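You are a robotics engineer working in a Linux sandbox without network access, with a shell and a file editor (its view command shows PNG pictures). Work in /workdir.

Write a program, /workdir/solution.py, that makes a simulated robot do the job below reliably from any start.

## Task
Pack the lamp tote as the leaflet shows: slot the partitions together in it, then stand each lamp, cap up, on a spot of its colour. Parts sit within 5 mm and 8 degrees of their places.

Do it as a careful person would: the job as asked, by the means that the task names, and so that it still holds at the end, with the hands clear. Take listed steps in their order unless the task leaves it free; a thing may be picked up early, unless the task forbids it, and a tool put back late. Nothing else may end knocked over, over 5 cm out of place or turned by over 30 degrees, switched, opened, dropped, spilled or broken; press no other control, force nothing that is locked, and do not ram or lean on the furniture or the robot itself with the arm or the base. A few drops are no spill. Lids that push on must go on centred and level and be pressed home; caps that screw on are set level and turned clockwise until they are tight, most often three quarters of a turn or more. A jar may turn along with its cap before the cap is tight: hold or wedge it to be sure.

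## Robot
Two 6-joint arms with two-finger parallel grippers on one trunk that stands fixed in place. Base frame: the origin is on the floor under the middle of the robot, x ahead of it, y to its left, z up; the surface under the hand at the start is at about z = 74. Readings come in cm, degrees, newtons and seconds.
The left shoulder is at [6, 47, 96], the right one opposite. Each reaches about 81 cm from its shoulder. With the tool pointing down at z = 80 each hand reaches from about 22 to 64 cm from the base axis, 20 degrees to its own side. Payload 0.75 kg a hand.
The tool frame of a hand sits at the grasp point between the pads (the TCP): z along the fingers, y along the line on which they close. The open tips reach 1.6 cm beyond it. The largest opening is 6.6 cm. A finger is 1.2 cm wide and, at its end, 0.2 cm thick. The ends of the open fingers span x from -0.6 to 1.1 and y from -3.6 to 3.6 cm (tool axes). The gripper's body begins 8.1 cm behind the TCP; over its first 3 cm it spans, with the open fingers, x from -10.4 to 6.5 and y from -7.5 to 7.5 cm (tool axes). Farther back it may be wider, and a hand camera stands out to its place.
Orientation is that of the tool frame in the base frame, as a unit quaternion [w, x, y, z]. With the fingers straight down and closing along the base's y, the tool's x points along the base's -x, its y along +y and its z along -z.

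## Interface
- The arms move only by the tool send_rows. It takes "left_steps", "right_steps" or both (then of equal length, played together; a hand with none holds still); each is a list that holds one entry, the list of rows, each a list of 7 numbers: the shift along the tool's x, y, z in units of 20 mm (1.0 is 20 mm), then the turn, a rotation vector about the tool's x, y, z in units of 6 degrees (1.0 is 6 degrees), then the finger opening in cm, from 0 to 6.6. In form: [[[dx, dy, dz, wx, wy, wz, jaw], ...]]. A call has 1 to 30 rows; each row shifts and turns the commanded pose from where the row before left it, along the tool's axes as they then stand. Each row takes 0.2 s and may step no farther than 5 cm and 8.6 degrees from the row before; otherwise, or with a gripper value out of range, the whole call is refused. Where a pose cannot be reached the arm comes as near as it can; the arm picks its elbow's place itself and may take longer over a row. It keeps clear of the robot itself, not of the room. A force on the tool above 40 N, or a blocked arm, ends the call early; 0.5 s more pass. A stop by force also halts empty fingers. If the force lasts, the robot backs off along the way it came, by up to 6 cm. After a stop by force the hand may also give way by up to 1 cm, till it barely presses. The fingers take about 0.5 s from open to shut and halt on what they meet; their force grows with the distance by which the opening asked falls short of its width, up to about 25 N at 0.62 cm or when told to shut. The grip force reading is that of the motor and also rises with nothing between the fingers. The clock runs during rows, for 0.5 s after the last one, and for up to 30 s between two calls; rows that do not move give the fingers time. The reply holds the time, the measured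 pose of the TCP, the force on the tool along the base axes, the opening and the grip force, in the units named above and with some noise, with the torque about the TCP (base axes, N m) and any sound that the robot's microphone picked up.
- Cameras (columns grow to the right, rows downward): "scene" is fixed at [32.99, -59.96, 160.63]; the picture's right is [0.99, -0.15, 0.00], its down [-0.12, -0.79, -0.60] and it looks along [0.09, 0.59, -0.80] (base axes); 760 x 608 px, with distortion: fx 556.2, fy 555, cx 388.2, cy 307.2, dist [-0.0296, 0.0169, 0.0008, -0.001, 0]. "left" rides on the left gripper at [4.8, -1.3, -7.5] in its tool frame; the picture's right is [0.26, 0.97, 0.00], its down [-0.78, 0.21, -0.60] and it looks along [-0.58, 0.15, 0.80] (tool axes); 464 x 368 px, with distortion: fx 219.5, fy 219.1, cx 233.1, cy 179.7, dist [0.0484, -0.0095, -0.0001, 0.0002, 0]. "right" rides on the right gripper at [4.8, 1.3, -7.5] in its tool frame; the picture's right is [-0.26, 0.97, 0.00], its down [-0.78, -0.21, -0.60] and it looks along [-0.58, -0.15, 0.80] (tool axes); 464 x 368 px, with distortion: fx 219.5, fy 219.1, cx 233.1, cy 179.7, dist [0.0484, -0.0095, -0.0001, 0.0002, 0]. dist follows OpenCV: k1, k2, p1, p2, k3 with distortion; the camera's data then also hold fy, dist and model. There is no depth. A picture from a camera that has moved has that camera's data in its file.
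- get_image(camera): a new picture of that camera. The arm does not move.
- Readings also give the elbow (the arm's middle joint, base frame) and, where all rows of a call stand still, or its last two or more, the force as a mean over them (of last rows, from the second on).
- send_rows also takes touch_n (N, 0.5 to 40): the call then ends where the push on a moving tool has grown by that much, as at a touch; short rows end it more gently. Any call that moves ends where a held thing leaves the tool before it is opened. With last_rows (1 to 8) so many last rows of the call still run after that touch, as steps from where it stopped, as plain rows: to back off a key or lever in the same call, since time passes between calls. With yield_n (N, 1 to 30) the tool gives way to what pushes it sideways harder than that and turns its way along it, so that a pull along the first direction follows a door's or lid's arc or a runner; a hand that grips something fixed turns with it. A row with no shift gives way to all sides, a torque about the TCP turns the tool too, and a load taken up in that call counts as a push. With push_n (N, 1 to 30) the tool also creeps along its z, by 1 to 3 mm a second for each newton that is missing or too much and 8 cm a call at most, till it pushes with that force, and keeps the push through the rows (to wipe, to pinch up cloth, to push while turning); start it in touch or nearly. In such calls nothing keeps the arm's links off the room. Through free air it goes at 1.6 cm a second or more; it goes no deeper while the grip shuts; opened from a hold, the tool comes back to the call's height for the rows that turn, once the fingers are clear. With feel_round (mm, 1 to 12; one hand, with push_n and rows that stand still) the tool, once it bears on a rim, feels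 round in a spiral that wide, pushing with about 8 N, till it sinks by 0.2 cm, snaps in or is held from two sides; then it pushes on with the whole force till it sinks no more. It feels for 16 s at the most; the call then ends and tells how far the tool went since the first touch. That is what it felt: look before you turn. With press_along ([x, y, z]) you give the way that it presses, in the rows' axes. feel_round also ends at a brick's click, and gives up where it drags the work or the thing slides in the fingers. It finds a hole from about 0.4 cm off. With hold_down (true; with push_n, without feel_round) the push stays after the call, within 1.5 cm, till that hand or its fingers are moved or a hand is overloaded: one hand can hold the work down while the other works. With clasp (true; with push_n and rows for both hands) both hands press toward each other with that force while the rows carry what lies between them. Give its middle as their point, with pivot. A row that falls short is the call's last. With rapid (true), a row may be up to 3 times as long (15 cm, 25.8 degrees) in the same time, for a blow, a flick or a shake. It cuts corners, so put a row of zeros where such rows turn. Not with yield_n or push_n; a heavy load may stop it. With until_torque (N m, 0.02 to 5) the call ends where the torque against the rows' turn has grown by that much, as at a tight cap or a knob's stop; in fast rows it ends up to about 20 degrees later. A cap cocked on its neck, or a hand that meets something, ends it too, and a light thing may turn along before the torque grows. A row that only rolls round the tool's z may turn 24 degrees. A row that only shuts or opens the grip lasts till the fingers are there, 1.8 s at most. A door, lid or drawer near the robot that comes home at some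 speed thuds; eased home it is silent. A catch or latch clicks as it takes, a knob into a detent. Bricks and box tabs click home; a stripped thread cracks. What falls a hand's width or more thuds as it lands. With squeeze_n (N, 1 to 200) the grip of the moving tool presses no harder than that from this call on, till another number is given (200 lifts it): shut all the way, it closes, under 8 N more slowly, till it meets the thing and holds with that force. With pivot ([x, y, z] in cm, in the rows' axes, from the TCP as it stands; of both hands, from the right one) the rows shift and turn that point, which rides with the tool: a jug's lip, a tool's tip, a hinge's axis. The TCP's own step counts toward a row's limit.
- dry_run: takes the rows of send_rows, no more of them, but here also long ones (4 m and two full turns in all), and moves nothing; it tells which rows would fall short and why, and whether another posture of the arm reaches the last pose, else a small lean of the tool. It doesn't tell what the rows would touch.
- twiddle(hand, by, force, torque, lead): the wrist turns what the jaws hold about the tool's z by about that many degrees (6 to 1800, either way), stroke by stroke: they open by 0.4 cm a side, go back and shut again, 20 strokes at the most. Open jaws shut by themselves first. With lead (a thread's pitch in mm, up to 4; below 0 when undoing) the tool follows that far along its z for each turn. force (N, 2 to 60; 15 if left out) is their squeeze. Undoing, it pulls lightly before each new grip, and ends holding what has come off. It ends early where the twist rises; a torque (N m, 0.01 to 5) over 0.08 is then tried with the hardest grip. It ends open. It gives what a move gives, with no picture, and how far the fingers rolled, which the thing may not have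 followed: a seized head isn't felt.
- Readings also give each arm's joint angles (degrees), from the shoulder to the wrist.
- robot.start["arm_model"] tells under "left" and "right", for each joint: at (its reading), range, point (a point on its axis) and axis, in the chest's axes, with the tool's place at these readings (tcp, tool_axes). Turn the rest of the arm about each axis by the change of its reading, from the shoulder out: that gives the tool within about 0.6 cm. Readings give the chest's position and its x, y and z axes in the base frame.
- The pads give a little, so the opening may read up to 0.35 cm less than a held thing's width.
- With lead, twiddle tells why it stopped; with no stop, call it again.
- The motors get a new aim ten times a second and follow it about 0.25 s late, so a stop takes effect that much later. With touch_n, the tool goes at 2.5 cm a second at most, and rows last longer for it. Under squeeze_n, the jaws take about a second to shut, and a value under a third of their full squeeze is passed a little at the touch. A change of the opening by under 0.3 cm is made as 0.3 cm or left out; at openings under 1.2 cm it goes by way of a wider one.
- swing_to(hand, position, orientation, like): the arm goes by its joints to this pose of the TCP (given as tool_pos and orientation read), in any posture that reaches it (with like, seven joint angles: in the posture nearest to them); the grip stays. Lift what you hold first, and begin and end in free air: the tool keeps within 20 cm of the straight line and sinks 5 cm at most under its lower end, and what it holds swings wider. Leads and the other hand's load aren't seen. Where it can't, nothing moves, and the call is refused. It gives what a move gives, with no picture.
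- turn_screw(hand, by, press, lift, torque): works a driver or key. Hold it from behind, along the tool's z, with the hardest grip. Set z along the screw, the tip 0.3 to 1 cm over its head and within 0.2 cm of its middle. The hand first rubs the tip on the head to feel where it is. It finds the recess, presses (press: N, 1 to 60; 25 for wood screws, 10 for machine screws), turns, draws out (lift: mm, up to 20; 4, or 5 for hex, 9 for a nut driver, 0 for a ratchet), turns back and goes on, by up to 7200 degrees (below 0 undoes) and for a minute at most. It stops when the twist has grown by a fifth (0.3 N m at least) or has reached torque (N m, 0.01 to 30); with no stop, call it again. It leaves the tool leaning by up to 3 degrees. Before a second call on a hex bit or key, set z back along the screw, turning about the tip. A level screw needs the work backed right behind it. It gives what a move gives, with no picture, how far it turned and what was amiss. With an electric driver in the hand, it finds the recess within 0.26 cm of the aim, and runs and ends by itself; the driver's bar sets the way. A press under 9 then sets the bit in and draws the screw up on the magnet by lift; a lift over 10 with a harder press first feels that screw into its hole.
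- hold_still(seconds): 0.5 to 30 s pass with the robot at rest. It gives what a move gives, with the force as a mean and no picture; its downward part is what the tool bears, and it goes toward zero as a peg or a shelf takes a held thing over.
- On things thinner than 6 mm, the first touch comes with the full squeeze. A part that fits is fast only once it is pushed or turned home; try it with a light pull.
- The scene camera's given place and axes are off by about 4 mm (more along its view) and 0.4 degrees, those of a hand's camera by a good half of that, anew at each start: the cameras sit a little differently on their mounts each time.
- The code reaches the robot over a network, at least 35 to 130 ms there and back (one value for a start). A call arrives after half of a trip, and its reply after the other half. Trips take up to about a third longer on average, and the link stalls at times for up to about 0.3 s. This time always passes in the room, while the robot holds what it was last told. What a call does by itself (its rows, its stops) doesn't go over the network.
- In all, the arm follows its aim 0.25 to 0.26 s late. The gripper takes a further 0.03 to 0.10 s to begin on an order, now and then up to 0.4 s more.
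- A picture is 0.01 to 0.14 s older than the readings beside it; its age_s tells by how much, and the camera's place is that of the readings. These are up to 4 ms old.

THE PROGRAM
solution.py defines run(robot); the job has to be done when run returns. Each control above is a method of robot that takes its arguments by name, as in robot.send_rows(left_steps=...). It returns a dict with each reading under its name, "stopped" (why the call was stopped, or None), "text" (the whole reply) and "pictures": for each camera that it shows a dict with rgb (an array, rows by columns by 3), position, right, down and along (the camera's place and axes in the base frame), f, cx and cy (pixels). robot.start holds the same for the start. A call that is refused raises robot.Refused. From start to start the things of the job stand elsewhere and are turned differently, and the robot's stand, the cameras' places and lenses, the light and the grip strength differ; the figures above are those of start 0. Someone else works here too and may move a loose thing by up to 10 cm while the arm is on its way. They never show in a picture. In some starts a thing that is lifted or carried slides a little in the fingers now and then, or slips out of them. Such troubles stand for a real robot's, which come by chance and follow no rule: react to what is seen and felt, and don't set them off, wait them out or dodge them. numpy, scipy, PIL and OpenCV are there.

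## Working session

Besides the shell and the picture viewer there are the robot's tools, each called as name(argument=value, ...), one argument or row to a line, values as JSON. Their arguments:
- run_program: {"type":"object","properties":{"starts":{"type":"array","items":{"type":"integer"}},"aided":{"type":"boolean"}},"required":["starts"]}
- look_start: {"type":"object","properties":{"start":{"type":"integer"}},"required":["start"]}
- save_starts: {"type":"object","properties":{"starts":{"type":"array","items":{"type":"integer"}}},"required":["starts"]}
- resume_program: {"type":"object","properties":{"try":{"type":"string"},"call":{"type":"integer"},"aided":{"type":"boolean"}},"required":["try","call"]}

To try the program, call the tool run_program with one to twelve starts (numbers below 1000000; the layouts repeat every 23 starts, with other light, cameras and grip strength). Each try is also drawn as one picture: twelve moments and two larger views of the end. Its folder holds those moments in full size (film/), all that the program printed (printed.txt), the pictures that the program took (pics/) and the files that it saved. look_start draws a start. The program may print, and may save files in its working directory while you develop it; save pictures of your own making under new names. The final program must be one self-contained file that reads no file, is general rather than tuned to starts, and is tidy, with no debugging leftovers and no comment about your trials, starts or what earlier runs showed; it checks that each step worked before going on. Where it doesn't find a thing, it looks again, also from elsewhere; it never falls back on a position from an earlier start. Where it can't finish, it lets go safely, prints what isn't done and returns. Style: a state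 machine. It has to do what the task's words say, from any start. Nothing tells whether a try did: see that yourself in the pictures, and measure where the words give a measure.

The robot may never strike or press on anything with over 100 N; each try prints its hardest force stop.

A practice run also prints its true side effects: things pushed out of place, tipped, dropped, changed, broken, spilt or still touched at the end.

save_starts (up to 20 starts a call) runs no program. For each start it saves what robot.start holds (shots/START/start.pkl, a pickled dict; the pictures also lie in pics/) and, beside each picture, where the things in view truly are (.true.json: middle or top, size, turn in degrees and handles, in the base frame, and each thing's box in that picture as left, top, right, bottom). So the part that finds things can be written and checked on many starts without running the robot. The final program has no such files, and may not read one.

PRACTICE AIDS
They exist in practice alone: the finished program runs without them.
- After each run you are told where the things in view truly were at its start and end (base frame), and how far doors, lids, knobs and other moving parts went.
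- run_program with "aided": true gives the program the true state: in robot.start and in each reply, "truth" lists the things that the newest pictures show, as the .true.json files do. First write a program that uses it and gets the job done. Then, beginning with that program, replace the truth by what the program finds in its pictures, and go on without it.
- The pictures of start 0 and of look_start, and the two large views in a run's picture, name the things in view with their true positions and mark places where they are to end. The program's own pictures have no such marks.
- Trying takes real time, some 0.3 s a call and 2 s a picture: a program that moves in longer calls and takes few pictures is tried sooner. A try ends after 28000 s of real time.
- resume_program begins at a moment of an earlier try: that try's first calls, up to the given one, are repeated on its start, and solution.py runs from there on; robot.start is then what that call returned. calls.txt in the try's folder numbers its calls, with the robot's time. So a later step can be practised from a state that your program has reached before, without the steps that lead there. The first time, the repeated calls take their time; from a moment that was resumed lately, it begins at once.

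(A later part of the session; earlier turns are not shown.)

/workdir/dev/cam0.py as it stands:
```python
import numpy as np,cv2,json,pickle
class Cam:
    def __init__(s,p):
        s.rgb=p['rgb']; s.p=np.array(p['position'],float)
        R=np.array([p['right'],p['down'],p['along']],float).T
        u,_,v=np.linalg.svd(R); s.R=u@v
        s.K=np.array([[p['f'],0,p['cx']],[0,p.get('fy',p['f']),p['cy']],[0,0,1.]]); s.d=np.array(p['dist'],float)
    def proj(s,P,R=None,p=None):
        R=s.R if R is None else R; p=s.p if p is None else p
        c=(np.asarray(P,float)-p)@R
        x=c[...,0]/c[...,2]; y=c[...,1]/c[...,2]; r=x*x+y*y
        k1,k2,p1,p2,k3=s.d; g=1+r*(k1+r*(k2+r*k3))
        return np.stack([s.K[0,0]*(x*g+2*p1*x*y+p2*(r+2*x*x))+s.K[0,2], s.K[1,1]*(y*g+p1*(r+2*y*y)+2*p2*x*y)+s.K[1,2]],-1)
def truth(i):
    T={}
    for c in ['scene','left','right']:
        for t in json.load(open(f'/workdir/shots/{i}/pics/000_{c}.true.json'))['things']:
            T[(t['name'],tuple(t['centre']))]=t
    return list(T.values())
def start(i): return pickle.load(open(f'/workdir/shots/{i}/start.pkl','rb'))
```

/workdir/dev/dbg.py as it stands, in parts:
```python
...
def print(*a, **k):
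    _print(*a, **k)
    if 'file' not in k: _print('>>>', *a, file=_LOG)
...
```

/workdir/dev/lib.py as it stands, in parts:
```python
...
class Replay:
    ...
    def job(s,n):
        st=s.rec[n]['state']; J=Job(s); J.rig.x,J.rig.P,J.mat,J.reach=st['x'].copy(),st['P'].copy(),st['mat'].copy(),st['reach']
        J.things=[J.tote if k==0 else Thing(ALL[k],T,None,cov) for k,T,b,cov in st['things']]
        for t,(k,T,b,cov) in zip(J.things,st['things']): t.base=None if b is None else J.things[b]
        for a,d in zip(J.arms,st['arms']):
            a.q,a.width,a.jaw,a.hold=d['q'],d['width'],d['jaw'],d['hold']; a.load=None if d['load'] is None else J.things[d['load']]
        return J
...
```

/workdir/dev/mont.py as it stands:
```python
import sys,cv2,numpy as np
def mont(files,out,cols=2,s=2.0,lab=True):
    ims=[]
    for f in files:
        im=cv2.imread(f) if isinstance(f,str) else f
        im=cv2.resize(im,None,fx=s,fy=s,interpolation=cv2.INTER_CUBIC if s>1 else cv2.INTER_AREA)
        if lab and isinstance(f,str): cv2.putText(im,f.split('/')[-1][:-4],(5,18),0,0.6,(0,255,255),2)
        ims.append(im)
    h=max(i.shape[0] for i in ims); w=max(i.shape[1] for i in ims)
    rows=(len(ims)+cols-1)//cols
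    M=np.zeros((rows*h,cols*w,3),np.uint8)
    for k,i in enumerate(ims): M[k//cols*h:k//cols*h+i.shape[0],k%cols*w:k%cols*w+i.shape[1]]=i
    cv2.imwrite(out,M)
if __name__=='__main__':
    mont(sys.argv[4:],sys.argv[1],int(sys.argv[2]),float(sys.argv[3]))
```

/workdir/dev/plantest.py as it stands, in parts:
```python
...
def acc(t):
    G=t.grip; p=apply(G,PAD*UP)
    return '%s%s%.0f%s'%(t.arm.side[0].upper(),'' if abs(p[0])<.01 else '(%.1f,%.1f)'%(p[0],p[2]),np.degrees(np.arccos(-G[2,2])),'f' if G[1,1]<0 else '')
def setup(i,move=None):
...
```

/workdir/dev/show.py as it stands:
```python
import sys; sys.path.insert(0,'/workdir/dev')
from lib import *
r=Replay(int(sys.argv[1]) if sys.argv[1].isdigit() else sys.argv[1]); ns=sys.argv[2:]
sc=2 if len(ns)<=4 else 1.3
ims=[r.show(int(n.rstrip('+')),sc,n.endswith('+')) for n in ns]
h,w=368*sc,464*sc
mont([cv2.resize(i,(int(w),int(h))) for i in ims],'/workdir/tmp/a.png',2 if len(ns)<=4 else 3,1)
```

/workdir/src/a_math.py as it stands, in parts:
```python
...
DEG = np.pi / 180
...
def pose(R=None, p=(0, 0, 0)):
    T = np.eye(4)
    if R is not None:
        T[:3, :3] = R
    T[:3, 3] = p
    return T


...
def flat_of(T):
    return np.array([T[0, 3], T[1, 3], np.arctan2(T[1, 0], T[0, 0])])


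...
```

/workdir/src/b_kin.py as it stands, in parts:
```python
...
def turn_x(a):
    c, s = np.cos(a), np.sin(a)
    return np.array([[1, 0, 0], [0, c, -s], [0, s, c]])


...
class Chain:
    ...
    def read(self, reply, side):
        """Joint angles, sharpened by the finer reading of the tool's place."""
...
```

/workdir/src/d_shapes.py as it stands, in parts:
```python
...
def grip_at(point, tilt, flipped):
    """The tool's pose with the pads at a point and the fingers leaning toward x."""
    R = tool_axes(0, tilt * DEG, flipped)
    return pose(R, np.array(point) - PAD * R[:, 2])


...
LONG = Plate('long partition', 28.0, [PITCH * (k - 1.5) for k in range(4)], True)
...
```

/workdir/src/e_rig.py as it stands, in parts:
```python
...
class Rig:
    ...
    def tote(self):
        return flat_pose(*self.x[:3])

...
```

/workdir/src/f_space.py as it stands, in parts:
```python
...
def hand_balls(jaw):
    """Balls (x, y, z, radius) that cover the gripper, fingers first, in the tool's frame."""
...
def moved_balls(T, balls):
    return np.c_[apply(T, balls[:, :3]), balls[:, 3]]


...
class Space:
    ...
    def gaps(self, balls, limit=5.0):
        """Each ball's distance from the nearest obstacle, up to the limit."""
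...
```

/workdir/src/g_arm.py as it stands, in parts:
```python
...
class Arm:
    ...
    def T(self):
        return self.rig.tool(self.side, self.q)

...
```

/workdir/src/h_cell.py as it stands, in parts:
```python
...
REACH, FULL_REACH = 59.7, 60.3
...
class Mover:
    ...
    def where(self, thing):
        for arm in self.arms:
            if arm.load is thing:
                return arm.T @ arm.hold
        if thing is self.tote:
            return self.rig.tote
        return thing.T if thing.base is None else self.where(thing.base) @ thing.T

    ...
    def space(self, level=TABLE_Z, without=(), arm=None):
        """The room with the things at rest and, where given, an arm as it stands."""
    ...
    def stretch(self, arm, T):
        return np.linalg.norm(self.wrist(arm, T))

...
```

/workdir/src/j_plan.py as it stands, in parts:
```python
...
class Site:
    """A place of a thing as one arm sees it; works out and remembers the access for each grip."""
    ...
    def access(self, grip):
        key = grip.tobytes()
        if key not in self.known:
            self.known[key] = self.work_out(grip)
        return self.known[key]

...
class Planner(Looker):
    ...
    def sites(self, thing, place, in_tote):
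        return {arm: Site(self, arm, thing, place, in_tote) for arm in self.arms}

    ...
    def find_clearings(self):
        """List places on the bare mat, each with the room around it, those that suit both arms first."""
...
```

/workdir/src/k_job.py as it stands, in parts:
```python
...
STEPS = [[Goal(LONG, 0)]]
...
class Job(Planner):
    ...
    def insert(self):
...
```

```bash
cd /workdir; cat > dev/tr.py <<'E'
import sys
L=open('/workdir/runs/%s/log.txt'%sys.argv[1]).read().split('\n')
b,a=(int(sys.argv[2]),int(sys.argv[3])) if len(sys.argv)>2 else (8,6)
last=-1
for i,l in enumerate(L):
    if l.startswith('>>> Trouble'):
        if i-b>last+1: print('...')
        for k in range(max(i-b,last+1),min(i+a+1,len(L))): print(L[k][:170]); last=k
E
python dev/tr.py 012_start3 14 12
```

```text
...
   settle 0.08 -> 0.08 in 0
   grip right (0, 14) width 2.77 force 12.9
   v[85] load True 52/52 slid [ 0.08  1.32 -0.06  0.09 -0.01  0.08] w 2.57 est-true [-0.23 -0.21  0.17] dyaw 0.0 tilt 1.5/0
CARRY t=435 call=234 cpu=26
INSERT t=435 call=234 cpu=26 right x -0.0 z 6.1 tilt 41 flip 0 cost 0.30
   v86 left tote True 207/244 [-0.01  0.   -0.05 -0.07  0.07 -0.02] jumps 0 est-true [-0.2  -0.16  0.  ] dyaw -0.7 tilt 0.0/0
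   v87 right tote None 32/33
   v[86, 87] load True 91/108 slid [ 0.11 -1.89 -0.09 -0.06  0.01  0.29] w 2.51 est-true [-0.07 -0.    0.01] dyaw 0.0 tilt 1.7/5
   settle 0.36 -> 0.21 in 6
   lower True off [-0.28  0.    0.05 -0.03 -0.07  0.08] F [-6.2, -9.9, 2.9]
   lower True off [ 0.1  -0.21 -0.01  0.14  0.08  0.1 ] F [-5.9, -10.6, 6.4]
   v88 left tote True 121/163 [-0.03  0.02  0.08 -0.03  0.05 -0.01] jumps 0 est-true [-0.22 -0.12  0.  ] dyaw -0.6 tilt 0.0/0
   v89 right tote True 57/60 [-0.   -0.03 -0.13  0.02 -0.04  0.01] jumps 0 est-true [-0.21 -0.14  0.  ] dyaw -0.7 tilt 0.0/0
   v[88, 89] load True 41/48 slid [-0.01 -5.15  0.    0.11 -0.01 -0.43] w 2.51 est-true [-0.18 -0.18  0.3 ] dyaw 0.0 tilt 5.4/4
>>> Trouble in insert: the red lamp does not go in
RECOVER t=465 call=251 cpu=27
SEARCH t=472 call=255 cpu=27
   v90 left tote True 197/212 [ 0.02  0.01 -0.1  -0.03  0.02 -0.01] jumps 0 est-true [-0.24 -0.12  0.  ] dyaw -0.8 tilt 0.0/0
   v90 confirms ['blue l', 'red la'] missing ['white lamp']
   v91 confirms ['leafle', 'white ', 'wide h', 'green ', 'blue l', 'white '] missing []
CARRY t=474 call=258 cpu=28
INSERT t=474 call=258 cpu=28 right x 0.0 z 6.0 tilt 34 flip 0 cost 0.33
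   v92 left tote True 209/237 [-0.   -0.01  0.07  0.02  0.02 -0.01] jumps 0 est-true [-0.23 -0.11  0.  ] dyaw -0.8 tilt 0.0/0
   v93 right tote None 46/46
   v[92, 93] load True 85/111 slid [ 0.05  0.19 -0.04  0.05 -0.    0.15] w 2.51 est-true [-0.16 -0.07  0.19] dyaw 0.0 tilt 0.1/1
   settle 0.12 -> 0.12 in 0
   lower True off [ 0.12 -0.04 -0.03  0.11  0.05  0.08] F [2.6, 4.1, 3.9]
   lower True off [ 0.19 -0.1   0.02  0.03  0.07  0.19] F [-1.6, -4.6, 4.7]
   v94 left tote True 130/155 [-0.03  0.01  0.14  0.01  0.01 -0.01] jumps 0 est-true [-0.22 -0.11  0.  ] dyaw -0.7 tilt 0.0/0
   v95 right tote True 53/64 [-0.02 -0.05  0.06  0.04 -0.05 -0.01] jumps 0 est-true [-0.2  -0.13  0.  ] dyaw -0.6 tilt 0.0/0
   v[94, 95] load True 39/47 slid [-0.01 -0.26  0.01 -0.    0.01 -0.18] w 2.51 est-true [-0.25 -0.19  0.32] dyaw 0.0 tilt 0.5/1
   grip right (3.8000000000000003,) width 3.8 force 0.0
   v96 left tote True 221/245 [-0.02 -0.01 -0.03 -0.01  0.03 -0.01] jumps 0 est-true [-0.21 -0.11  0.  ] dyaw -0.7 tilt 0.0/0
   v97 right tote True 70/76 [-0.    0.01 -0.09 -0.02 -0.01 -0.  ] jumps 0 est-true [-0.21 -0.12  0.  ] dyaw -0.7 tilt 0.0/0
   packed sh 0.22/0.4 sh 0.25/0.6 sh 0.12/1.6 sh 0.15/3.0 re 0.28/1.1 lo 0.17/0.7
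CHOOSE t=496 call=272 cpu=28
FETCH t=496 call=272 cpu=29 red lamp [33.37  3.12 74.  ] left x 0.0 z 6.0 tilt 10 flip 0 cost 0.00 goal [-11.4    2.85]
   v98 left tote True 142/175 [ 0.02 -0.01 -0.12  0.03  0.03 -0.01] jumps 0 est-true [-0.2  -0.11  0.  ] dyaw -0.7 tilt 0.0/0
   v98 confirms ['green '] missing []
>>> Trouble in fetch: the red lamp is not seen in its place
RECOVER t=508 call=275 cpu=29
SEARCH t=513 call=279 cpu=29
   v99 left tote True 257/275 [ 0.01 -0.07 -0.12  0.12  0.    0.02] jumps 0 est-true [-0.15 -0.12  0.  ] dyaw -0.8 tilt 0.0/0
   v99 confirms ['blue l', 'red la'] missing []
CHOOSE t=516 call=281 cpu=30
FETCH t=516 call=281 cpu=30 red lamp [33.27  0.2  74.  ] left x 0.0 z 6.0 tilt 10 flip 0 cost 0.00 goal [-11.4    2.85]
   v100 left tote True 111/152 [ 0.01 -0.01 -0.03 -0.01  0.02 -0.01] jumps 0 est-true [-0.15 -0.12  0.  ] dyaw -0.8 tilt 0.0/0
   v100 confirms ['green ', 'red la'] missing []
   settle 0.21 -> 0.11 in 4
   settle 0.15 -> 0.15 in 0
   grip left (0, 14) width 2.51 force 13.0
   v[101] load True 59/62 slid [ 0.16  1.27 -0.03 -0.11 -0.   -0.12] w 2.51 est-true [-0.14  0.02  0.19] dyaw 0.0 tilt 1.3/0
...
   v137 right tote True 93/98 [ 0.01  0.03  0.1   0.01  0.   -0.01] jumps 0 est-true [-0.18 -0.16  0.  ] dyaw -0.8 tilt 0.0/0
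   v[136, 137] load True 27/60 slid [-0.12 -0.16  0.02  0.01  0.   -0.1 ] w 2.44 est-true [-0.16 -0.02  0.11] dyaw 0.0 tilt 0.4/1
   grip right (3.8000000000000003,) width 3.76 force 0.1
   v138 left tote True 133/175 [ 0.01 -0.01 -0.08  0.    0.07 -0.01] jumps 0 est-true [-0.18 -0.14  0.  ] dyaw -0.8 tilt 0.0/0
   v139 right tote True 91/96 [-0.   -0.01  0.2   0.01 -0.05 -0.01] jumps 0 est-true [-0.17 -0.18  0.  ] dyaw -0.7 tilt 0.0/0
   packed ye 0.16/1.4 ye 0.31/0.4 gr 0.18/1.2 sh 0.19/1.2 sh 0.26/1.0 sh 0.27/1.2 sh 0.24/2.4 re 0.28/0.5 gr 0.26/0.4 lo 0.16/0.8 re 0.29/0.6
CHOOSE t=738 call=409 cpu=40
FETCH t=738 call=409 cpu=41 blue lamp [59.07 37.28 74.  ] left x 0.0 z 6.0 tilt 20 flip 0 cost 0.01 goal [ 5.7  -2.85]
   v140 left tote None 0/0
   v140 confirms ['blue l', 'white '] missing []
   settle 0.19 -> 0.19 in 0
   settle 0.13 -> 0.13 in 0
   grip left (0, 14) width 2.57 force 13.1
   STOPPED send_rows stopped in row 7 (left hand): the held thing left the tool; the commanded pose is now the measured one []
>>> Trouble in fetch: the left arm was stopped: stopped in row 7 (left hand): the held thing left the tool; the commanded pose is now the measured one
RECOVER t=752 call=415 cpu=41
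   grip left (2.2,) width 2.21 force 0.0
SEARCH t=757 call=420 cpu=41
   v141 left tote None 12/26
   v141 confirms ['white ', 'blue l'] missing []
CHOOSE t=761 call=422 cpu=42
FETCH t=761 call=422 cpu=43 blue lamp [58.97 37.18 74.  ] left x 0.0 z 6.0 tilt 20 flip 0 cost 0.01 goal [ 5.7  -2.85]
   v142 left tote None 0/0
   v142 confirms ['white ', 'blue l'] missing []
   settle 0.31 -> 0.13 in 3
   settle 0.15 -> 0.15 in 0
   grip left (0, 14) width 2.57 force 13.5
...
   v[159] load True 34/38 slid [ 0.22  1.76 -0.19  0.   -0.03 -0.33] w 2.84 est-true [-0.14 -0.29  0.28] dyaw 0.0 tilt 1.8/1
CARRY t=874 call=484 cpu=48
SET_DOWN t=874 call=484 cpu=49
   v160 left tote True 58/70 [ 0.    0.02 -0.05 -0.01 -0.09 -0.01] jumps 0 est-true [-0.15 -0.19  0.  ] dyaw -0.7 tilt 0.0/0
   v160 confirms ['white '] missing []
   v[160] load True 36/38 slid [ 0.08  0.07 -0.07  0.01  0.   -0.04] w 2.84 est-true [-0.31 -0.11  0.35] dyaw 0.0 tilt 0.5/2
   lower True off [ 0.16 -0.55 -0.21  0.24  0.01  0.35] F [-2.8, 6.8, 10.7]
   grip left (3.8000000000000003,) width 3.83 force 0.2
   v161 left tote True 66/90 [-0.02  0.    0.09 -0.03 -0.11 -0.02] jumps 0 est-true [-0.15 -0.19  0.  ] dyaw -0.8 tilt 0.0/0
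   v161 confirms ['white '] missing []
CHOOSE t=890 call=492 cpu=50
FETCH t=890 call=492 cpu=51 white lamp [42.12 19.43 74.  ] left x 0.0 z 6.0 tilt 40 flip 0 cost 0.40 goal [11.4  -2.85]
   v162 left tote None 5/5
   v162 confirms [] missing []
>>> Trouble in fetch: the white lamp is not seen in its place
RECOVER t=894 call=494 cpu=51
SEARCH t=899 call=498 cpu=51
   v163 left tote None 8/8
   v163 confirms ['leafle', 'white '] missing []
CHOOSE t=903 call=500 cpu=51
FETCH t=903 call=500 cpu=52 white lamp [41.67 18.91 74.  ] left x 0.0 z 6.0 tilt 40 flip 0 cost 0.40 goal [11.4  -2.85]
   v164 left tote None 20/20
   v164 confirms ['white '] missing []
   settle 0.24 -> 0.11 in 1
   settle 0.05 -> 0.05 in 0
   grip left (0, 14) width 2.74 force 13.6
   v[165] load True 38/38 slid [ 0.12  1.61 -0.11  0.05  0.   -0.29] w 2.74 est-true [-0.11 -0.1   0.17] dyaw 0.0 tilt 1.6/0
```

View /workdir/runs/012_start3/film.png

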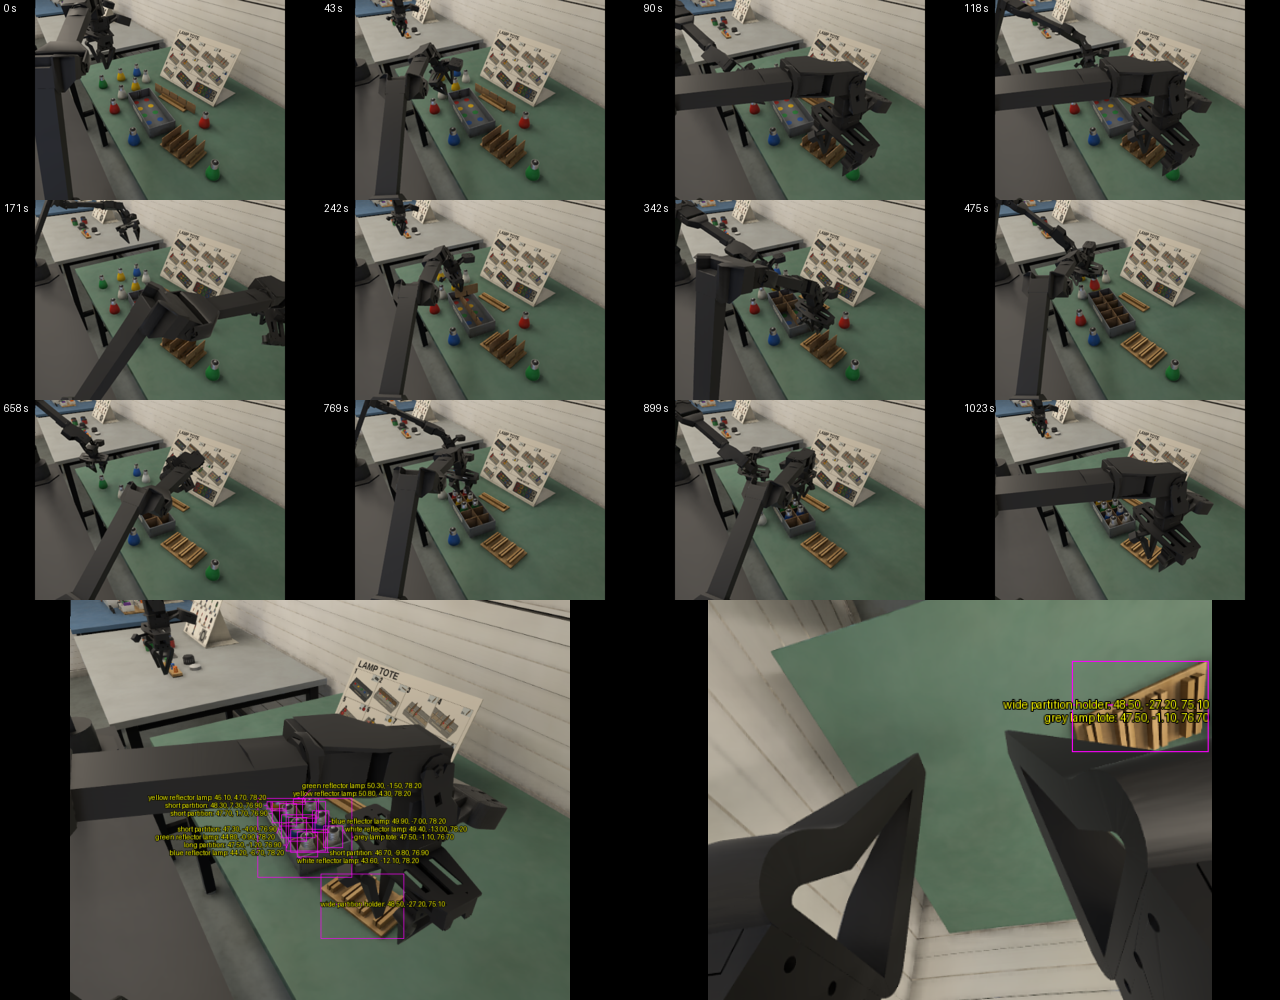

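```bash
cd /workdir; cat > dev/moves.py <<'E'
import sys; sys.path.insert(0,'/workdir/dev')
from lib import *
r=Replay(sys.argv[1]); w=sys.argv[2]; a,b=int(sys.argv[3]),int(sys.argv[4])
for n in range(a,b):
    t=r.rec[n]['truth'] or []; J=r.job(n)
    print(n,r.rec[n]['view']['side'],'call',r.rec[n]['call'],[(np.round(x['centre'],1).tolist(),x.get('tilt')) for x in t if w in x['name']],'L',np.round(J.arms[0].T[:3,3]),'R',np.round(J.arms[1].T[:3,3]))
E
python dev/moves.py 012_start3 red 82 101; sed -n 228,262p runs/012_start3/calls.txt | cut -c1-150; ls runs/012_start3
```

```text
82 left call 224 [([33.9, 9.6, 77.8], 0), ([64.6, -20.5, 77.8], 0)] L [48.  2. 87.] R [ 44. -10.  85.]
83 right call 225 [([33.9, 9.6, 77.8], 0), ([64.6, -20.5, 77.8], 0)] L [48.  2. 87.] R [ 44. -10.  85.]
84 right call 227 [([33.9, 9.6, 77.8], 0), ([64.6, -20.5, 77.8], 0)] L [48.  2. 87.] R [ 64. -21.  85.]
85 right call 234 [([33.9, 9.6, 77.8], 0), ([64.8, -20.5, 87.3], 0)] L [48.  2. 87.] R [ 64. -21.  90.]
86 left call 238 [([33.9, 9.6, 77.8], 0), ([45.6, 10.8, 87.2], 5)] L [41. 21. 89.] R [45. 10. 90.]
87 right call 239 [([33.9, 9.6, 77.8], 0), ([45.6, 10.8, 87.2], 5)] L [41. 21. 89.] R [45. 10. 90.]
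88 left call 250 [([33.9, 9.6, 77.8], 0), ([45.8, 10.4, 78.4], 4)] L [41. 21. 88.] R [45. 10. 81.]
89 right call 251 [([33.9, 9.6, 77.8], 0), ([45.8, 10.5, 78.4], 4)] L [41. 21. 88.] R [45. 10. 81.]
90 left call 257 [([33.5, 3.0, 77.8], 0), ([45.7, 10.5, 87.3], 4)] L [39. 15. 88.] R [45. 10. 90.]
91 scene call 258 [([33.4, 0.2, 77.8], 0), ([45.8, 10.5, 87.3], 4)] L [39. 15. 88.] R [45. 10. 90.]
92 left call 262 [([33.4, 0.2, 77.8], 0), ([45.8, 10.4, 87.0], 1)] L [42. 21. 89.] R [45. 10. 90.]
93 right call 263 [([33.4, 0.2, 77.8], 0), ([45.8, 10.4, 87.0], 1)] L [42. 21. 89.] R [45. 10. 90.]
94 left call 267 [([33.4, 0.2, 77.8], 0), ([45.8, 10.6, 78.3], 1)] L [42. 21. 88.] R [45. 10. 81.]
95 right call 268 [([33.4, 0.2, 77.8], 0), ([45.8, 10.6, 78.3], 1)] L [42. 21. 88.] R [45. 10. 81.]
96 left call 271 [([33.4, 0.2, 77.8], 0), ([45.7, 10.5, 78.2], 0)] L [42. 21. 88.] R [45. 10. 87.]
97 right call 272 [([33.4, 0.2, 77.8], 0), ([45.7, 10.5, 78.2], 0)] L [42. 21. 88.] R [45. 10. 87.]
98 left call 275 [([33.4, 0.2, 77.8], 0), ([45.7, 10.5, 78.2], 0)] L [33.  3. 85.] R [ 34. -50. 102.]
99 left call 281 [([33.4, 0.2, 77.8], 0), ([45.7, 10.5, 78.2], 0)] L [32.  3. 95.] R [ 34. -50. 102.]
100 left call 283 [([33.4, 0.2, 77.8], 0), ([45.7, 10.5, 78.2], 0)] L [33.  0. 85.] R [ 34. -50. 102.]
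228 426.7 s send_rows
229 427.8 s send_rows
230 428.9 s send_rows
231 430.6 s send_rows
232 432.2 s send_rows
233 435.3 s send_rows
234 435.4 s get_image
235 441.7 s send_rows
236 447.6 s send_rows
237 451.5 s send_rows
238 451.7 s get_image
239 451.8 s get_image
240 453.8 s send_rows
241 454.8 s send_rows
242 455.9 s send_rows
243 456.9 s send_rows
244 458.0 s send_rows
245 459.0 s send_rows
246 460.1 s send_rows
247 461.9 s send_rows
248 464.0 s send_rows
249 465.2 s send_rows
250 465.4 s get_image
251 465.6 s get_image
252 466.9 s swing_to
253 468.2 s send_rows
254 469.1 s swing_to
255 472.2 s send_rows
256 474.1 s send_rows
257 474.2 s get_image
258 474.8 s get_image
259 479.7 s send_rows
260 482.0 s send_rows
261 485.9 s send_rows
262 486.0 s get_image
calls.txt
film
film.png
follow.pkl
log.txt
pics
printed.txt
solution.py
start.pkl
views.pkl
```

```bash
cd /workdir; cat > tmp/t.py <<'E'
import sys; sys.path.insert(0,'/workdir/dev')
from plantest import *
for i in (1,9,20,0,6):
    J=setup(i); th=[t for t in J.things if t.shape is LONG][0]; P=J.where(th); print(i,P[:3,3],flat_of(P)[2]/DEG,'hand',J.arms[0].chain.hand,J.arms[0].chain.upper+J.arms[0].chain.fore, 'leaf',flat_of(J.things[1].T), 'tote',J.rig.x[:3])
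    J.reach=FULL_REACH
    for arm in J.arms:
        S=Site(J,arm,th,P,False)
        for tilt in (10,20,30,40,50,60):
            o=[]
            for x in (-13.0,-11.4,-10.2):
              for lean in (0,5):
                best=None
                for turn in LONG.TURNS:
                  for sg in (-1,1):
                    g=grip_at((x,0,4.0),tilt,0); g=pose(None,[0,0,4.0])@pose(turn_x(sg*lean*DEG))@pose(None,[0,0,-4.0])@g
                    T=P@turn@g; st=J.stretch(arm,T)
                    if best is None or st<best[0]: best=st,S.space.gaps(moved_balls(T,hand_balls(2.2))).min()
                o.append('%.1f/%.1f'%best)
            if min(float(x.split('/')[0]) for x in o)<61.5: print('  ',arm.side,tilt,o)
E
OMP_NUM_THREADS=1 python tmp/t.py
```

```text
1 [61.7  0.1 74.8] -93.0 hand 19.97092386445855 60.58540357387478 leaf [72.064  1.903  0.095] tote [49.7    6.6   -1.518]
   left 20 ['62.8/3.9', '61.2/3.8', '63.4/3.4', '61.9/3.3', '63.9/2.6', '62.4/2.5']
   left 30 ['61.6/3.9', '60.1/3.8', '62.2/3.4', '60.7/3.3', '62.6/2.6', '61.1/2.5']
   left 40 ['60.7/3.8', '59.4/3.7', '61.2/3.5', '59.9/3.4', '61.6/2.7', '60.3/2.6']
   left 50 ['60.1/3.2', '59.0/2.9', '60.5/3.5', '59.4/2.8', '60.9/2.7', '59.8/2.6']
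   left 60 ['59.9/1.1', '59.0/1.4', '60.3/2.0', '59.4/1.4', '60.6/2.0', '59.7/1.3']
   right 10 ['62.8/4.0', '61.3/3.9', '63.7/3.3', '62.2/3.3', '64.4/2.5', '62.9/2.4']
   right 20 ['61.0/3.9', '59.5/3.8', '61.8/3.4', '60.3/3.3', '62.4/2.6', '61.0/2.5']
   right 30 ['59.4/3.9', '58.0/3.8', '60.2/3.4', '58.8/3.3', '60.7/2.6', '59.4/2.5']
   right 40 ['58.2/3.9', '56.9/3.7', '58.8/3.5', '57.6/3.4', '59.4/2.7', '58.1/2.6']
   right 50 ['57.3/3.2', '56.2/2.7', '57.9/2.9', '56.8/2.3', '58.4/2.7', '57.3/2.3']
   right 60 ['56.8/1.5', '56.0/0.9', '57.4/1.5', '56.6/0.9', '57.8/1.3', '57.0/0.7']
9 [62.3 -2.6 74.8] -81.0 hand 19.981543984387194 60.58898010020265 leaf [77.013 -4.382  0.053] tote [49.    -5.9    1.518]
   left 20 ['61.0/1.7', '59.6/1.9', '62.0/2.5', '60.6/2.7', '62.7/2.6', '61.4/2.5']
   left 30 ['58.9/0.8', '57.7/1.0', '59.9/1.3', '58.6/1.6', '60.6/1.5', '59.4/1.8']
   left 40 ['57.3/-0.1', '56.1/0.2', '58.2/0.1', '57.0/0.4', '58.8/0.3', '57.7/0.6']
   left 50 ['56.0/-1.1', '55.0/-0.8', '56.9/-1.0', '55.9/-0.7', '57.5/-0.4', '56.6/-0.1']
   left 60 ['55.3/-1.2', '54.5/-1.0', '56.1/-1.6', '55.3/-1.4', '56.7/-0.9', '55.9/-1.0']
20 [65.4 -8.1 74.8] -89.0 hand 19.971286888931317 60.58888176996875 leaf [ 77.163 -16.997   0.244] tote [ 47.8   -13.5    -1.588]
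   right 20 ['62.7/3.9', '61.0/3.8', '63.2/3.4', '61.5/3.3', '63.5/2.6', '61.9/2.5']
   right 30 ['61.8/3.9', '60.3/3.8', '62.2/3.4', '60.7/3.3', '62.5/2.6', '61.0/2.5']
   right 40 ['61.2/3.9', '59.8/3.7', '61.5/3.5', '60.1/3.4', '61.8/2.7', '60.4/2.6']
   right 50 ['60.9/3.9', '59.7/3.7', '61.1/3.6', '60.0/3.5', '61.3/2.7', '60.2/2.6']
   right 60 ['60.8/3.8', '60.0/3.7', '61.0/3.5', '60.2/3.5', '61.2/2.6', '60.3/2.5']
0 [59.1 -1.5 74.8] -82.0 hand 19.9806531424776 60.58770631045138 leaf [69.274 -7.585  0.113] tote [44.1    0.8   -1.518]
   left 10 ['60.1/4.0', '58.8/3.9', '61.2/3.3', '59.9/3.3', '62.0/2.5', '60.7/2.4']
   left 20 ['57.9/3.9', '56.6/3.8', '58.9/3.4', '57.6/3.3', '59.7/2.6', '58.4/2.5']
   left 30 ['55.9/3.9', '54.6/3.8', '56.9/3.4', '55.6/3.3', '57.6/2.6', '56.3/2.5']
   left 40 ['54.3/3.0', '53.1/3.7', '55.2/3.5', '54.0/3.4', '55.8/2.7', '54.7/2.6']
   left 50 ['53.1/1.4', '52.1/2.0', '53.9/2.1', '52.9/2.7', '54.5/2.7', '53.6/2.6']
   left 60 ['52.4/-0.3', '51.6/0.3', '53.1/0.5', '52.4/1.0', '53.7/1.5', '53.0/1.5']
   right 10 ['62.7/4.0', '61.0/3.9', '63.2/3.3', '61.5/3.3', '63.6/2.5', '62.0/2.4']
   right 20 ['61.5/3.9', '59.9/3.8', '62.0/3.4', '60.4/3.3', '62.4/2.6', '60.8/2.5']
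   right 30 ['60.6/3.2', '59.1/3.0', '61.0/3.2', '59.5/3.1', '61.3/2.6', '59.8/2.5']
   right 40 ['60.0/1.8', '58.6/1.7', '60.3/1.6', '59.0/1.6', '60.6/1.6', '59.3/1.5']
   right 50 ['59.7/0.0', '58.5/-0.1', '59.9/0.2', '58.8/0.3', '60.2/-0.2', '59.0/-0.3']
   right 60 ['59.7/-0.9', '58.8/-0.9', '59.9/-0.2', '59.0/-0.2', '60.1/-1.4', '59.2/-1.4']
6 [61.6 10.7 74.8] -89.0 hand 19.971026513426892 60.59123776484001 leaf [71.968 -7.945  0.261] tote [49.     7.5   -1.536]
   left 10 ['58.8/3.0', '57.1/2.6', '59.4/3.3', '57.7/3.2', '59.8/2.5', '58.2/2.4']
   left 20 ['57.6/2.8', '56.0/2.3', '58.1/3.0', '56.5/2.5', '58.5/2.6', '56.9/2.5']
   left 30 ['56.7/2.5', '55.2/2.1', '57.1/2.4', '55.6/1.9', '57.4/2.5', '55.9/2.0']
   left 40 ['56.0/2.4', '54.7/2.1', '56.4/2.0', '55.0/1.6', '56.7/1.9', '55.3/1.5']
   left 50 ['55.7/2.5', '54.6/2.3', '56.0/1.9', '54.8/1.5', '56.2/1.3', '55.1/0.7']
   left 60 ['55.7/2.2', '54.8/2.1', '55.9/1.7', '55.1/1.5', '56.1/0.6', '55.2/0.4']
```

```bash
cd /workdir; cat > tmp/t.py <<'E'
import sys; sys.path.insert(0,'/workdir/dev')
from plantest import *
for i in (1,9,20):
    J=setup(i); th=[t for t in J.things if t.shape is LONG][0]; P=J.where(th); print(i)
    J.reach=FULL_REACH; J.find_clearings()
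    src=J.sites(th,P,False); tg=J.sites(th,J.rig.tote@STEPS[0][0].T,True)
    for nm,S in (('take',src),('put',tg)):
      for arm in J.arms:
        A=[(c+a.cost,a) for g,c in LONG.grips for a in [S[arm].access(g)] if a]
        print(' ',nm,arm.side,len(A),' '.join('%s:%.1f'%(acc(a),c) for c,a in sorted(A,key=lambda x:x[0])[:14]))
    print(J.clearings[:5])
E
OMP_NUM_THREADS=1 python tmp/t.py; sed -n 1,60p runs/012_start1/log.txt | cut -c1-170
```

```text
1
  take left 0 
  take right 6 R(-12.6,4.0)40:3.4 R(-12.6,3.5)50:3.6 R(-12.6,4.0)40f:3.7 R(-12.6,3.5)50f:3.9 R(-12.6,4.0)50:4.1 R(-12.6,4.0)50f:4.4
  put left 277 L(-0.6,3.5)10:0.2 L(-4.2,3.5)0:0.2 L(-5.4,3.5)0:0.3 L(-4.2,3.5)10:0.3 L(0.6,3.5)10:0.3 L(-5.4,3.5)10:0.4 L(-6.6,3.5)0:0.4 L(0.6,3.5)20:0.4 L(-0.6,3.5)20:0.4 L(-6.6,3.5)10:0.5 L(-0.6,3.5)0:0.5 L(4.2,3.5)0f:0.5 L(-4.2,3.5)20:0.6 L(4.2,3.5)0:0.6
  put right 44 R(-10.2,3.5)20:1.3 R(-5.4,3.5)30:1.3 R(-6.6,3.5)30:1.3 R(-11.4,3.5)20:1.4 R(-11.4,3.5)10:1.4 R(-10.2,3.5)30:1.6 R(-10.2,4.0)20:1.8 R(-10.2,3.5)20f:1.8 R(-6.6,3.5)30f:1.8 R(-5.4,3.5)30f:1.8 R(-5.4,4.0)30:1.8 R(-6.6,4.0)30:1.8 R(-11.4,4.0)20:1.9 R(-11.4,4.0)10:1.9
[(array([27.6, -2. ]), np.float32(4.8)), (array([27.6, -5.2]), np.float32(4.8)), (array([28.4,  9.2]), np.float32(5.6)), (array([28.4, -9.2]), np.float32(5.6)), (array([26.8,  1.2]), np.float32(4.0))]
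9
  take left 0 
  take right 0 
  put left 56 L(-6.6,3.5)20:1.0 L(-10.2,3.5)10:1.2 L(-10.2,3.5)20:1.2 L(-5.4,3.5)30:1.2 L(-4.2,3.5)30:1.2 L(-6.6,3.5)30:1.2 L(-11.4,3.5)10:1.3 L(-11.4,3.5)20:1.3 L(-6.6,4.0)20:1.5 L(-6.6,3.5)20f:1.6 L(-10.2,3.5)30:1.6 L(-10.2,4.0)20:1.7 L(-10.2,4.0)10:1.7 L(-5.4,4.0)30:1.7
  put right 291 R(-0.6,3.5)10:0.2 R(-4.2,3.5)0:0.2 R(-5.4,3.5)0:0.3 R(-4.2,3.5)10:0.3 R(0.6,3.5)10:0.3 R(-5.4,3.5)10:0.3 R(-6.6,3.5)0:0.4 R(0.6,3.5)20:0.4 R(-0.6,3.5)20:0.4 R(-0.6,3.5)0:0.4 R(-6.6,3.5)10:0.5 R(4.2,3.5)0f:0.5 R(-4.2,3.5)20:0.6 R(4.2,3.5)0:0.6
[(array([28.4, -0.4]), np.float32(5.6)), (array([28.4,  2.8]), np.float32(5.11504)), (array([31.6, -0.4]), np.float32(4.31504)), (array([27.6, -3.6]), np.float32(4.31504)), (array([27.6,  6. ]), np.float32(4.8))]
20
  take left 0 
  take right 0 
  put left 6 L(-10.2,3.5)30:2.0 L(-10.2,4.0)30:2.3 L(-11.4,4.0)30:3.3 L(-6.6,3.5)50:4.2 L(-6.6,4.0)50:4.2 L(-11.4,3.5)30:4.4
  put right 299 R(0.6,3.5)0:0.1 R(-0.6,3.5)0:0.1 R(0.6,3.5)10:0.2 R(-0.6,3.5)10:0.2 R(-4.2,3.5)0:0.2 R(4.2,3.5)0:0.2 R(-5.4,3.5)0:0.3 R(4.2,3.5)10:0.3 R(-4.2,3.5)10:0.3 R(5.4,3.5)10:0.3 R(-0.6,3.5)0f:0.4 R(0.6,3.5)0f:0.4 R(5.4,3.5)0:0.4 R(-6.6,3.5)0:0.4
[(array([29.2, -6.8]), np.float32(6.2375197)), (array([28.4,  4.4]), np.float32(5.6)), (array([28.4, -2.8]), np.float32(4.95752)), (array([27.6,  0.4]), np.float32(4.8)), (array([31.6, -9.2]), np.float32(6.87256))]
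CALIBRATE t=0 call=0 cpu=0
   v1 right tote True 273/305 [-1.34 -1.1   0.01  0.    0.   -0.07] jumps 0 est-true [-0.32  0.38  0.  ] dyaw 2.1 tilt 0.0/0
   v2 right tote True 346/384 [-0.75 -0.45 -0.3   0.2  -0.15 -0.  ] jumps 0 est-true [-0.2   0.31  0.  ] dyaw 1.0 tilt 0.0/0
   v3 right tote True 382/399 [-0.27 -0.06 -0.01  0.16  0.2   0.1 ] jumps 0 est-true [-0.11  0.48  0.  ] dyaw 0.7 tilt 0.0/0
   v4 right tote True 357/386 [-0.03  0.03  0.04  0.06  0.07 -0.03] jumps 0 est-true [-0.13  0.49  0.  ] dyaw 0.7 tilt 0.0/0
   v5 right tote True 349/382 [ 0.09 -0.07 -0.08  0.01 -0.02  0.02] jumps 0 est-true [-0.14  0.45  0.  ] dyaw 0.6 tilt 0.0/0
   v6 right tote True 399/425 [-0.11  0.03  0.07 -0.01  0.01  0.01] jumps 0 est-true [-0.14  0.47  0.  ] dyaw 0.7 tilt 0.0/0
   v7 right tote True 337/372 [ 0.01  0.01  0.04 -0.03 -0.02 -0.01] jumps 0 est-true [-0.14  0.45  0.  ] dyaw 0.7 tilt 0.0/0
   v8 left tote True 391/399 [-1.    0.06 -0.86  0.26 -1.12 -0.42] jumps 0 est-true [0.11 0.25 0.  ] dyaw 0.4 tilt 0.0/0
   v9 left tote True 372/381 [-0.06 -0.4   0.14 -0.14  0.12 -0.01] jumps 0 est-true [-0.07  0.41  0.  ] dyaw 0.6 tilt 0.0/0
   v10 left tote True 350/381 [-0.36  0.14 -0.5  -0.05 -0.68  0.01] jumps 0 est-true [0.04 0.32 0.  ] dyaw 0.5 tilt 0.0/0
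   v11 left tote True 284/295 [-0.07  0.06 -0.11  0.05 -0.06  0.01] jumps 0 est-true [0.07 0.28 0.  ] dyaw 0.4 tilt 0.0/0
   v12 left tote True 399/419 [-0.05 -0.07  0.02 -0.02 -0.06 -0.  ] jumps 0 est-true [0.05 0.29 0.  ] dyaw 0.5 tilt 0.0/0
   v13 left tote True 353/378 [ 0.02  0.01  0.03  0.05 -0.02 -0.04] jumps 0 est-true [0.05 0.29 0.  ] dyaw 0.5 tilt 0.0/0
   v14 left tote True 301/356 [ 0.02 -0.06  0.04 -0.01  0.04 -0.03] jumps 0 est-true [0.06 0.29 0.  ] dyaw 0.5 tilt 0.0/0
SURVEY t=110 call=39 cpu=4
   v15 left tote None 0/0
   v15 confirms ['red la', 'yellow', 'green ', 'blue l', 'white ', 'white '] missing ['red lamp', 'blue lamp', 'short partition', 'green lamp', 'yellow lamp', 'long parti
   v16 right tote None 0/0
   v16 confirms ['wide h', 'green '] missing ['blue lamp', 'long partition', 'red lamp', 'yellow lamp']
   v17 right tote None 3/6
   v17 confirms ['wide h'] missing ['blue lamp', 'long partition', 'red lamp', 'yellow lamp']
   v18 left tote True 88/92 [ 0.01 -0.01  0.   -0.01  0.09 -0.01] jumps 0 est-true [0.03 0.3  0.  ] dyaw 0.5 tilt 0.0/0
   v18 confirms ['red la', 'yellow', 'green ', 'white '] missing ['blue lamp', 'long partition', 'red lamp', 'yellow lamp']
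   v19 left tote True 269/301 [ 0.01 -0.04 -0.03  0.01 -0.05 -0.01] jumps 0 est-true [0.01 0.3  0.  ] dyaw 0.5 tilt 0.0/0
   v19 confirms ['green ', 'blue l', 'white ', 'wide h', 'red la', 'blue l'] missing ['long partition', 'yellow lamp']
   v20 right tote True 169/180 [-0.05  0.07  0.05 -0.07  0.06 -0.03] jumps 0 est-true [-0.02  0.3   0.  ] dyaw 0.4 tilt 0.0/0
   v20 confirms ['white ', 'green ', 'red la', 'blue l'] missing ['long partition', 'yellow lamp']
   v21 left tote True 205/206 [ 0.01 -0.    0.11 -0.01 -0.04  0.02] jumps 0 est-true [-0.02  0.3   0.  ] dyaw 0.4 tilt 0.0/0
   v21 confirms ['leafle', 'wide h'] missing ['long partition', 'yellow lamp']
   v22 left tote None 0/0
   v22 confirms ['yellow', 'blue l', 'yellow'] missing ['long partition']
   v23 right tote None 0/0
   v23 confirms [] missing ['long partition']
   v24 left tote None 0/0
   v24 confirms ['yellow', 'yellow'] missing ['long partition']
   v25 right tote None 6/9
   v25 confirms ['wide h'] missing ['long partition']
   v26 right tote None 0/0
   v26 confirms [] missing ['long partition']
   v27 left tote None 0/0
   v27 confirms ['red la', 'yellow'] missing ['long partition']
CHOOSE t=165 call=65 cpu=10
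>>> Trouble in choose: no long partition is known
RECOVER t=165 call=65 cpu=10
SEARCH t=169 call=69 cpu=10
   v28 left tote True 368/400 [ 0.   -0.04  0.02 -0.05  0.02  0.  ] jumps 0 est-true [-0.02  0.3   0.  ] dyaw 0.4 tilt 0.0/0
   v28 confirms ['leafle', 'wide h', 'green ', 'red la', 'blue l'] missing ['long partition']
   v29 confirms ['leafle', 'red la', 'yellow', 'green ', 'blue l', 'white ', 'white ', 'wide h', 'red la', 'blue l', 'yellow', 'narrow'] missing []
CHOOSE t=173 call=72 cpu=12
FETCH t=173 call=72 cpu=14 long partition [60.56  0.76 74.8 ] right x -12.6 z 3.5 tilt 30 flip 0 cost 0.49 goal [0. 0.]
   v30 right tote True 118/132 [-0.1  -0.02 -0.24 -0.02  0.04  0.01] jumps 0 est-true [-0.01  0.31  0.  ] dyaw 0.4 tilt 0.0/0
   v30 confirms ['red la', 'white ', 'narrow'] missing []
CHOOSE t=184 call=75 cpu=14
FETCH t=184 call=75 cpu=16 long partition [61.63  0.46 74.8 ] right x -12.6 z 4.0 tilt 50 flip 0 cost 0.47 goal [0. 0.]
   v31 right tote True 332/378 [-0.04 -0.05 -0.07 -0.03 -0.   -0.01] jumps 0 est-true [-0.02  0.31  0.  ] dyaw 0.4 tilt 0.0/0
   v31 confirms ['leafle', 'narrow'] missing []
CHOOSE t=189 call=77 cpu=16
>>> Trouble in choose: no grip is found for the long partition
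RECOVER t=189 call=77 cpu=19
```

```bash
cd /workdir; python dev/show.py 012_start1 21 28 30+ 31+
```

```text
(no output)
```

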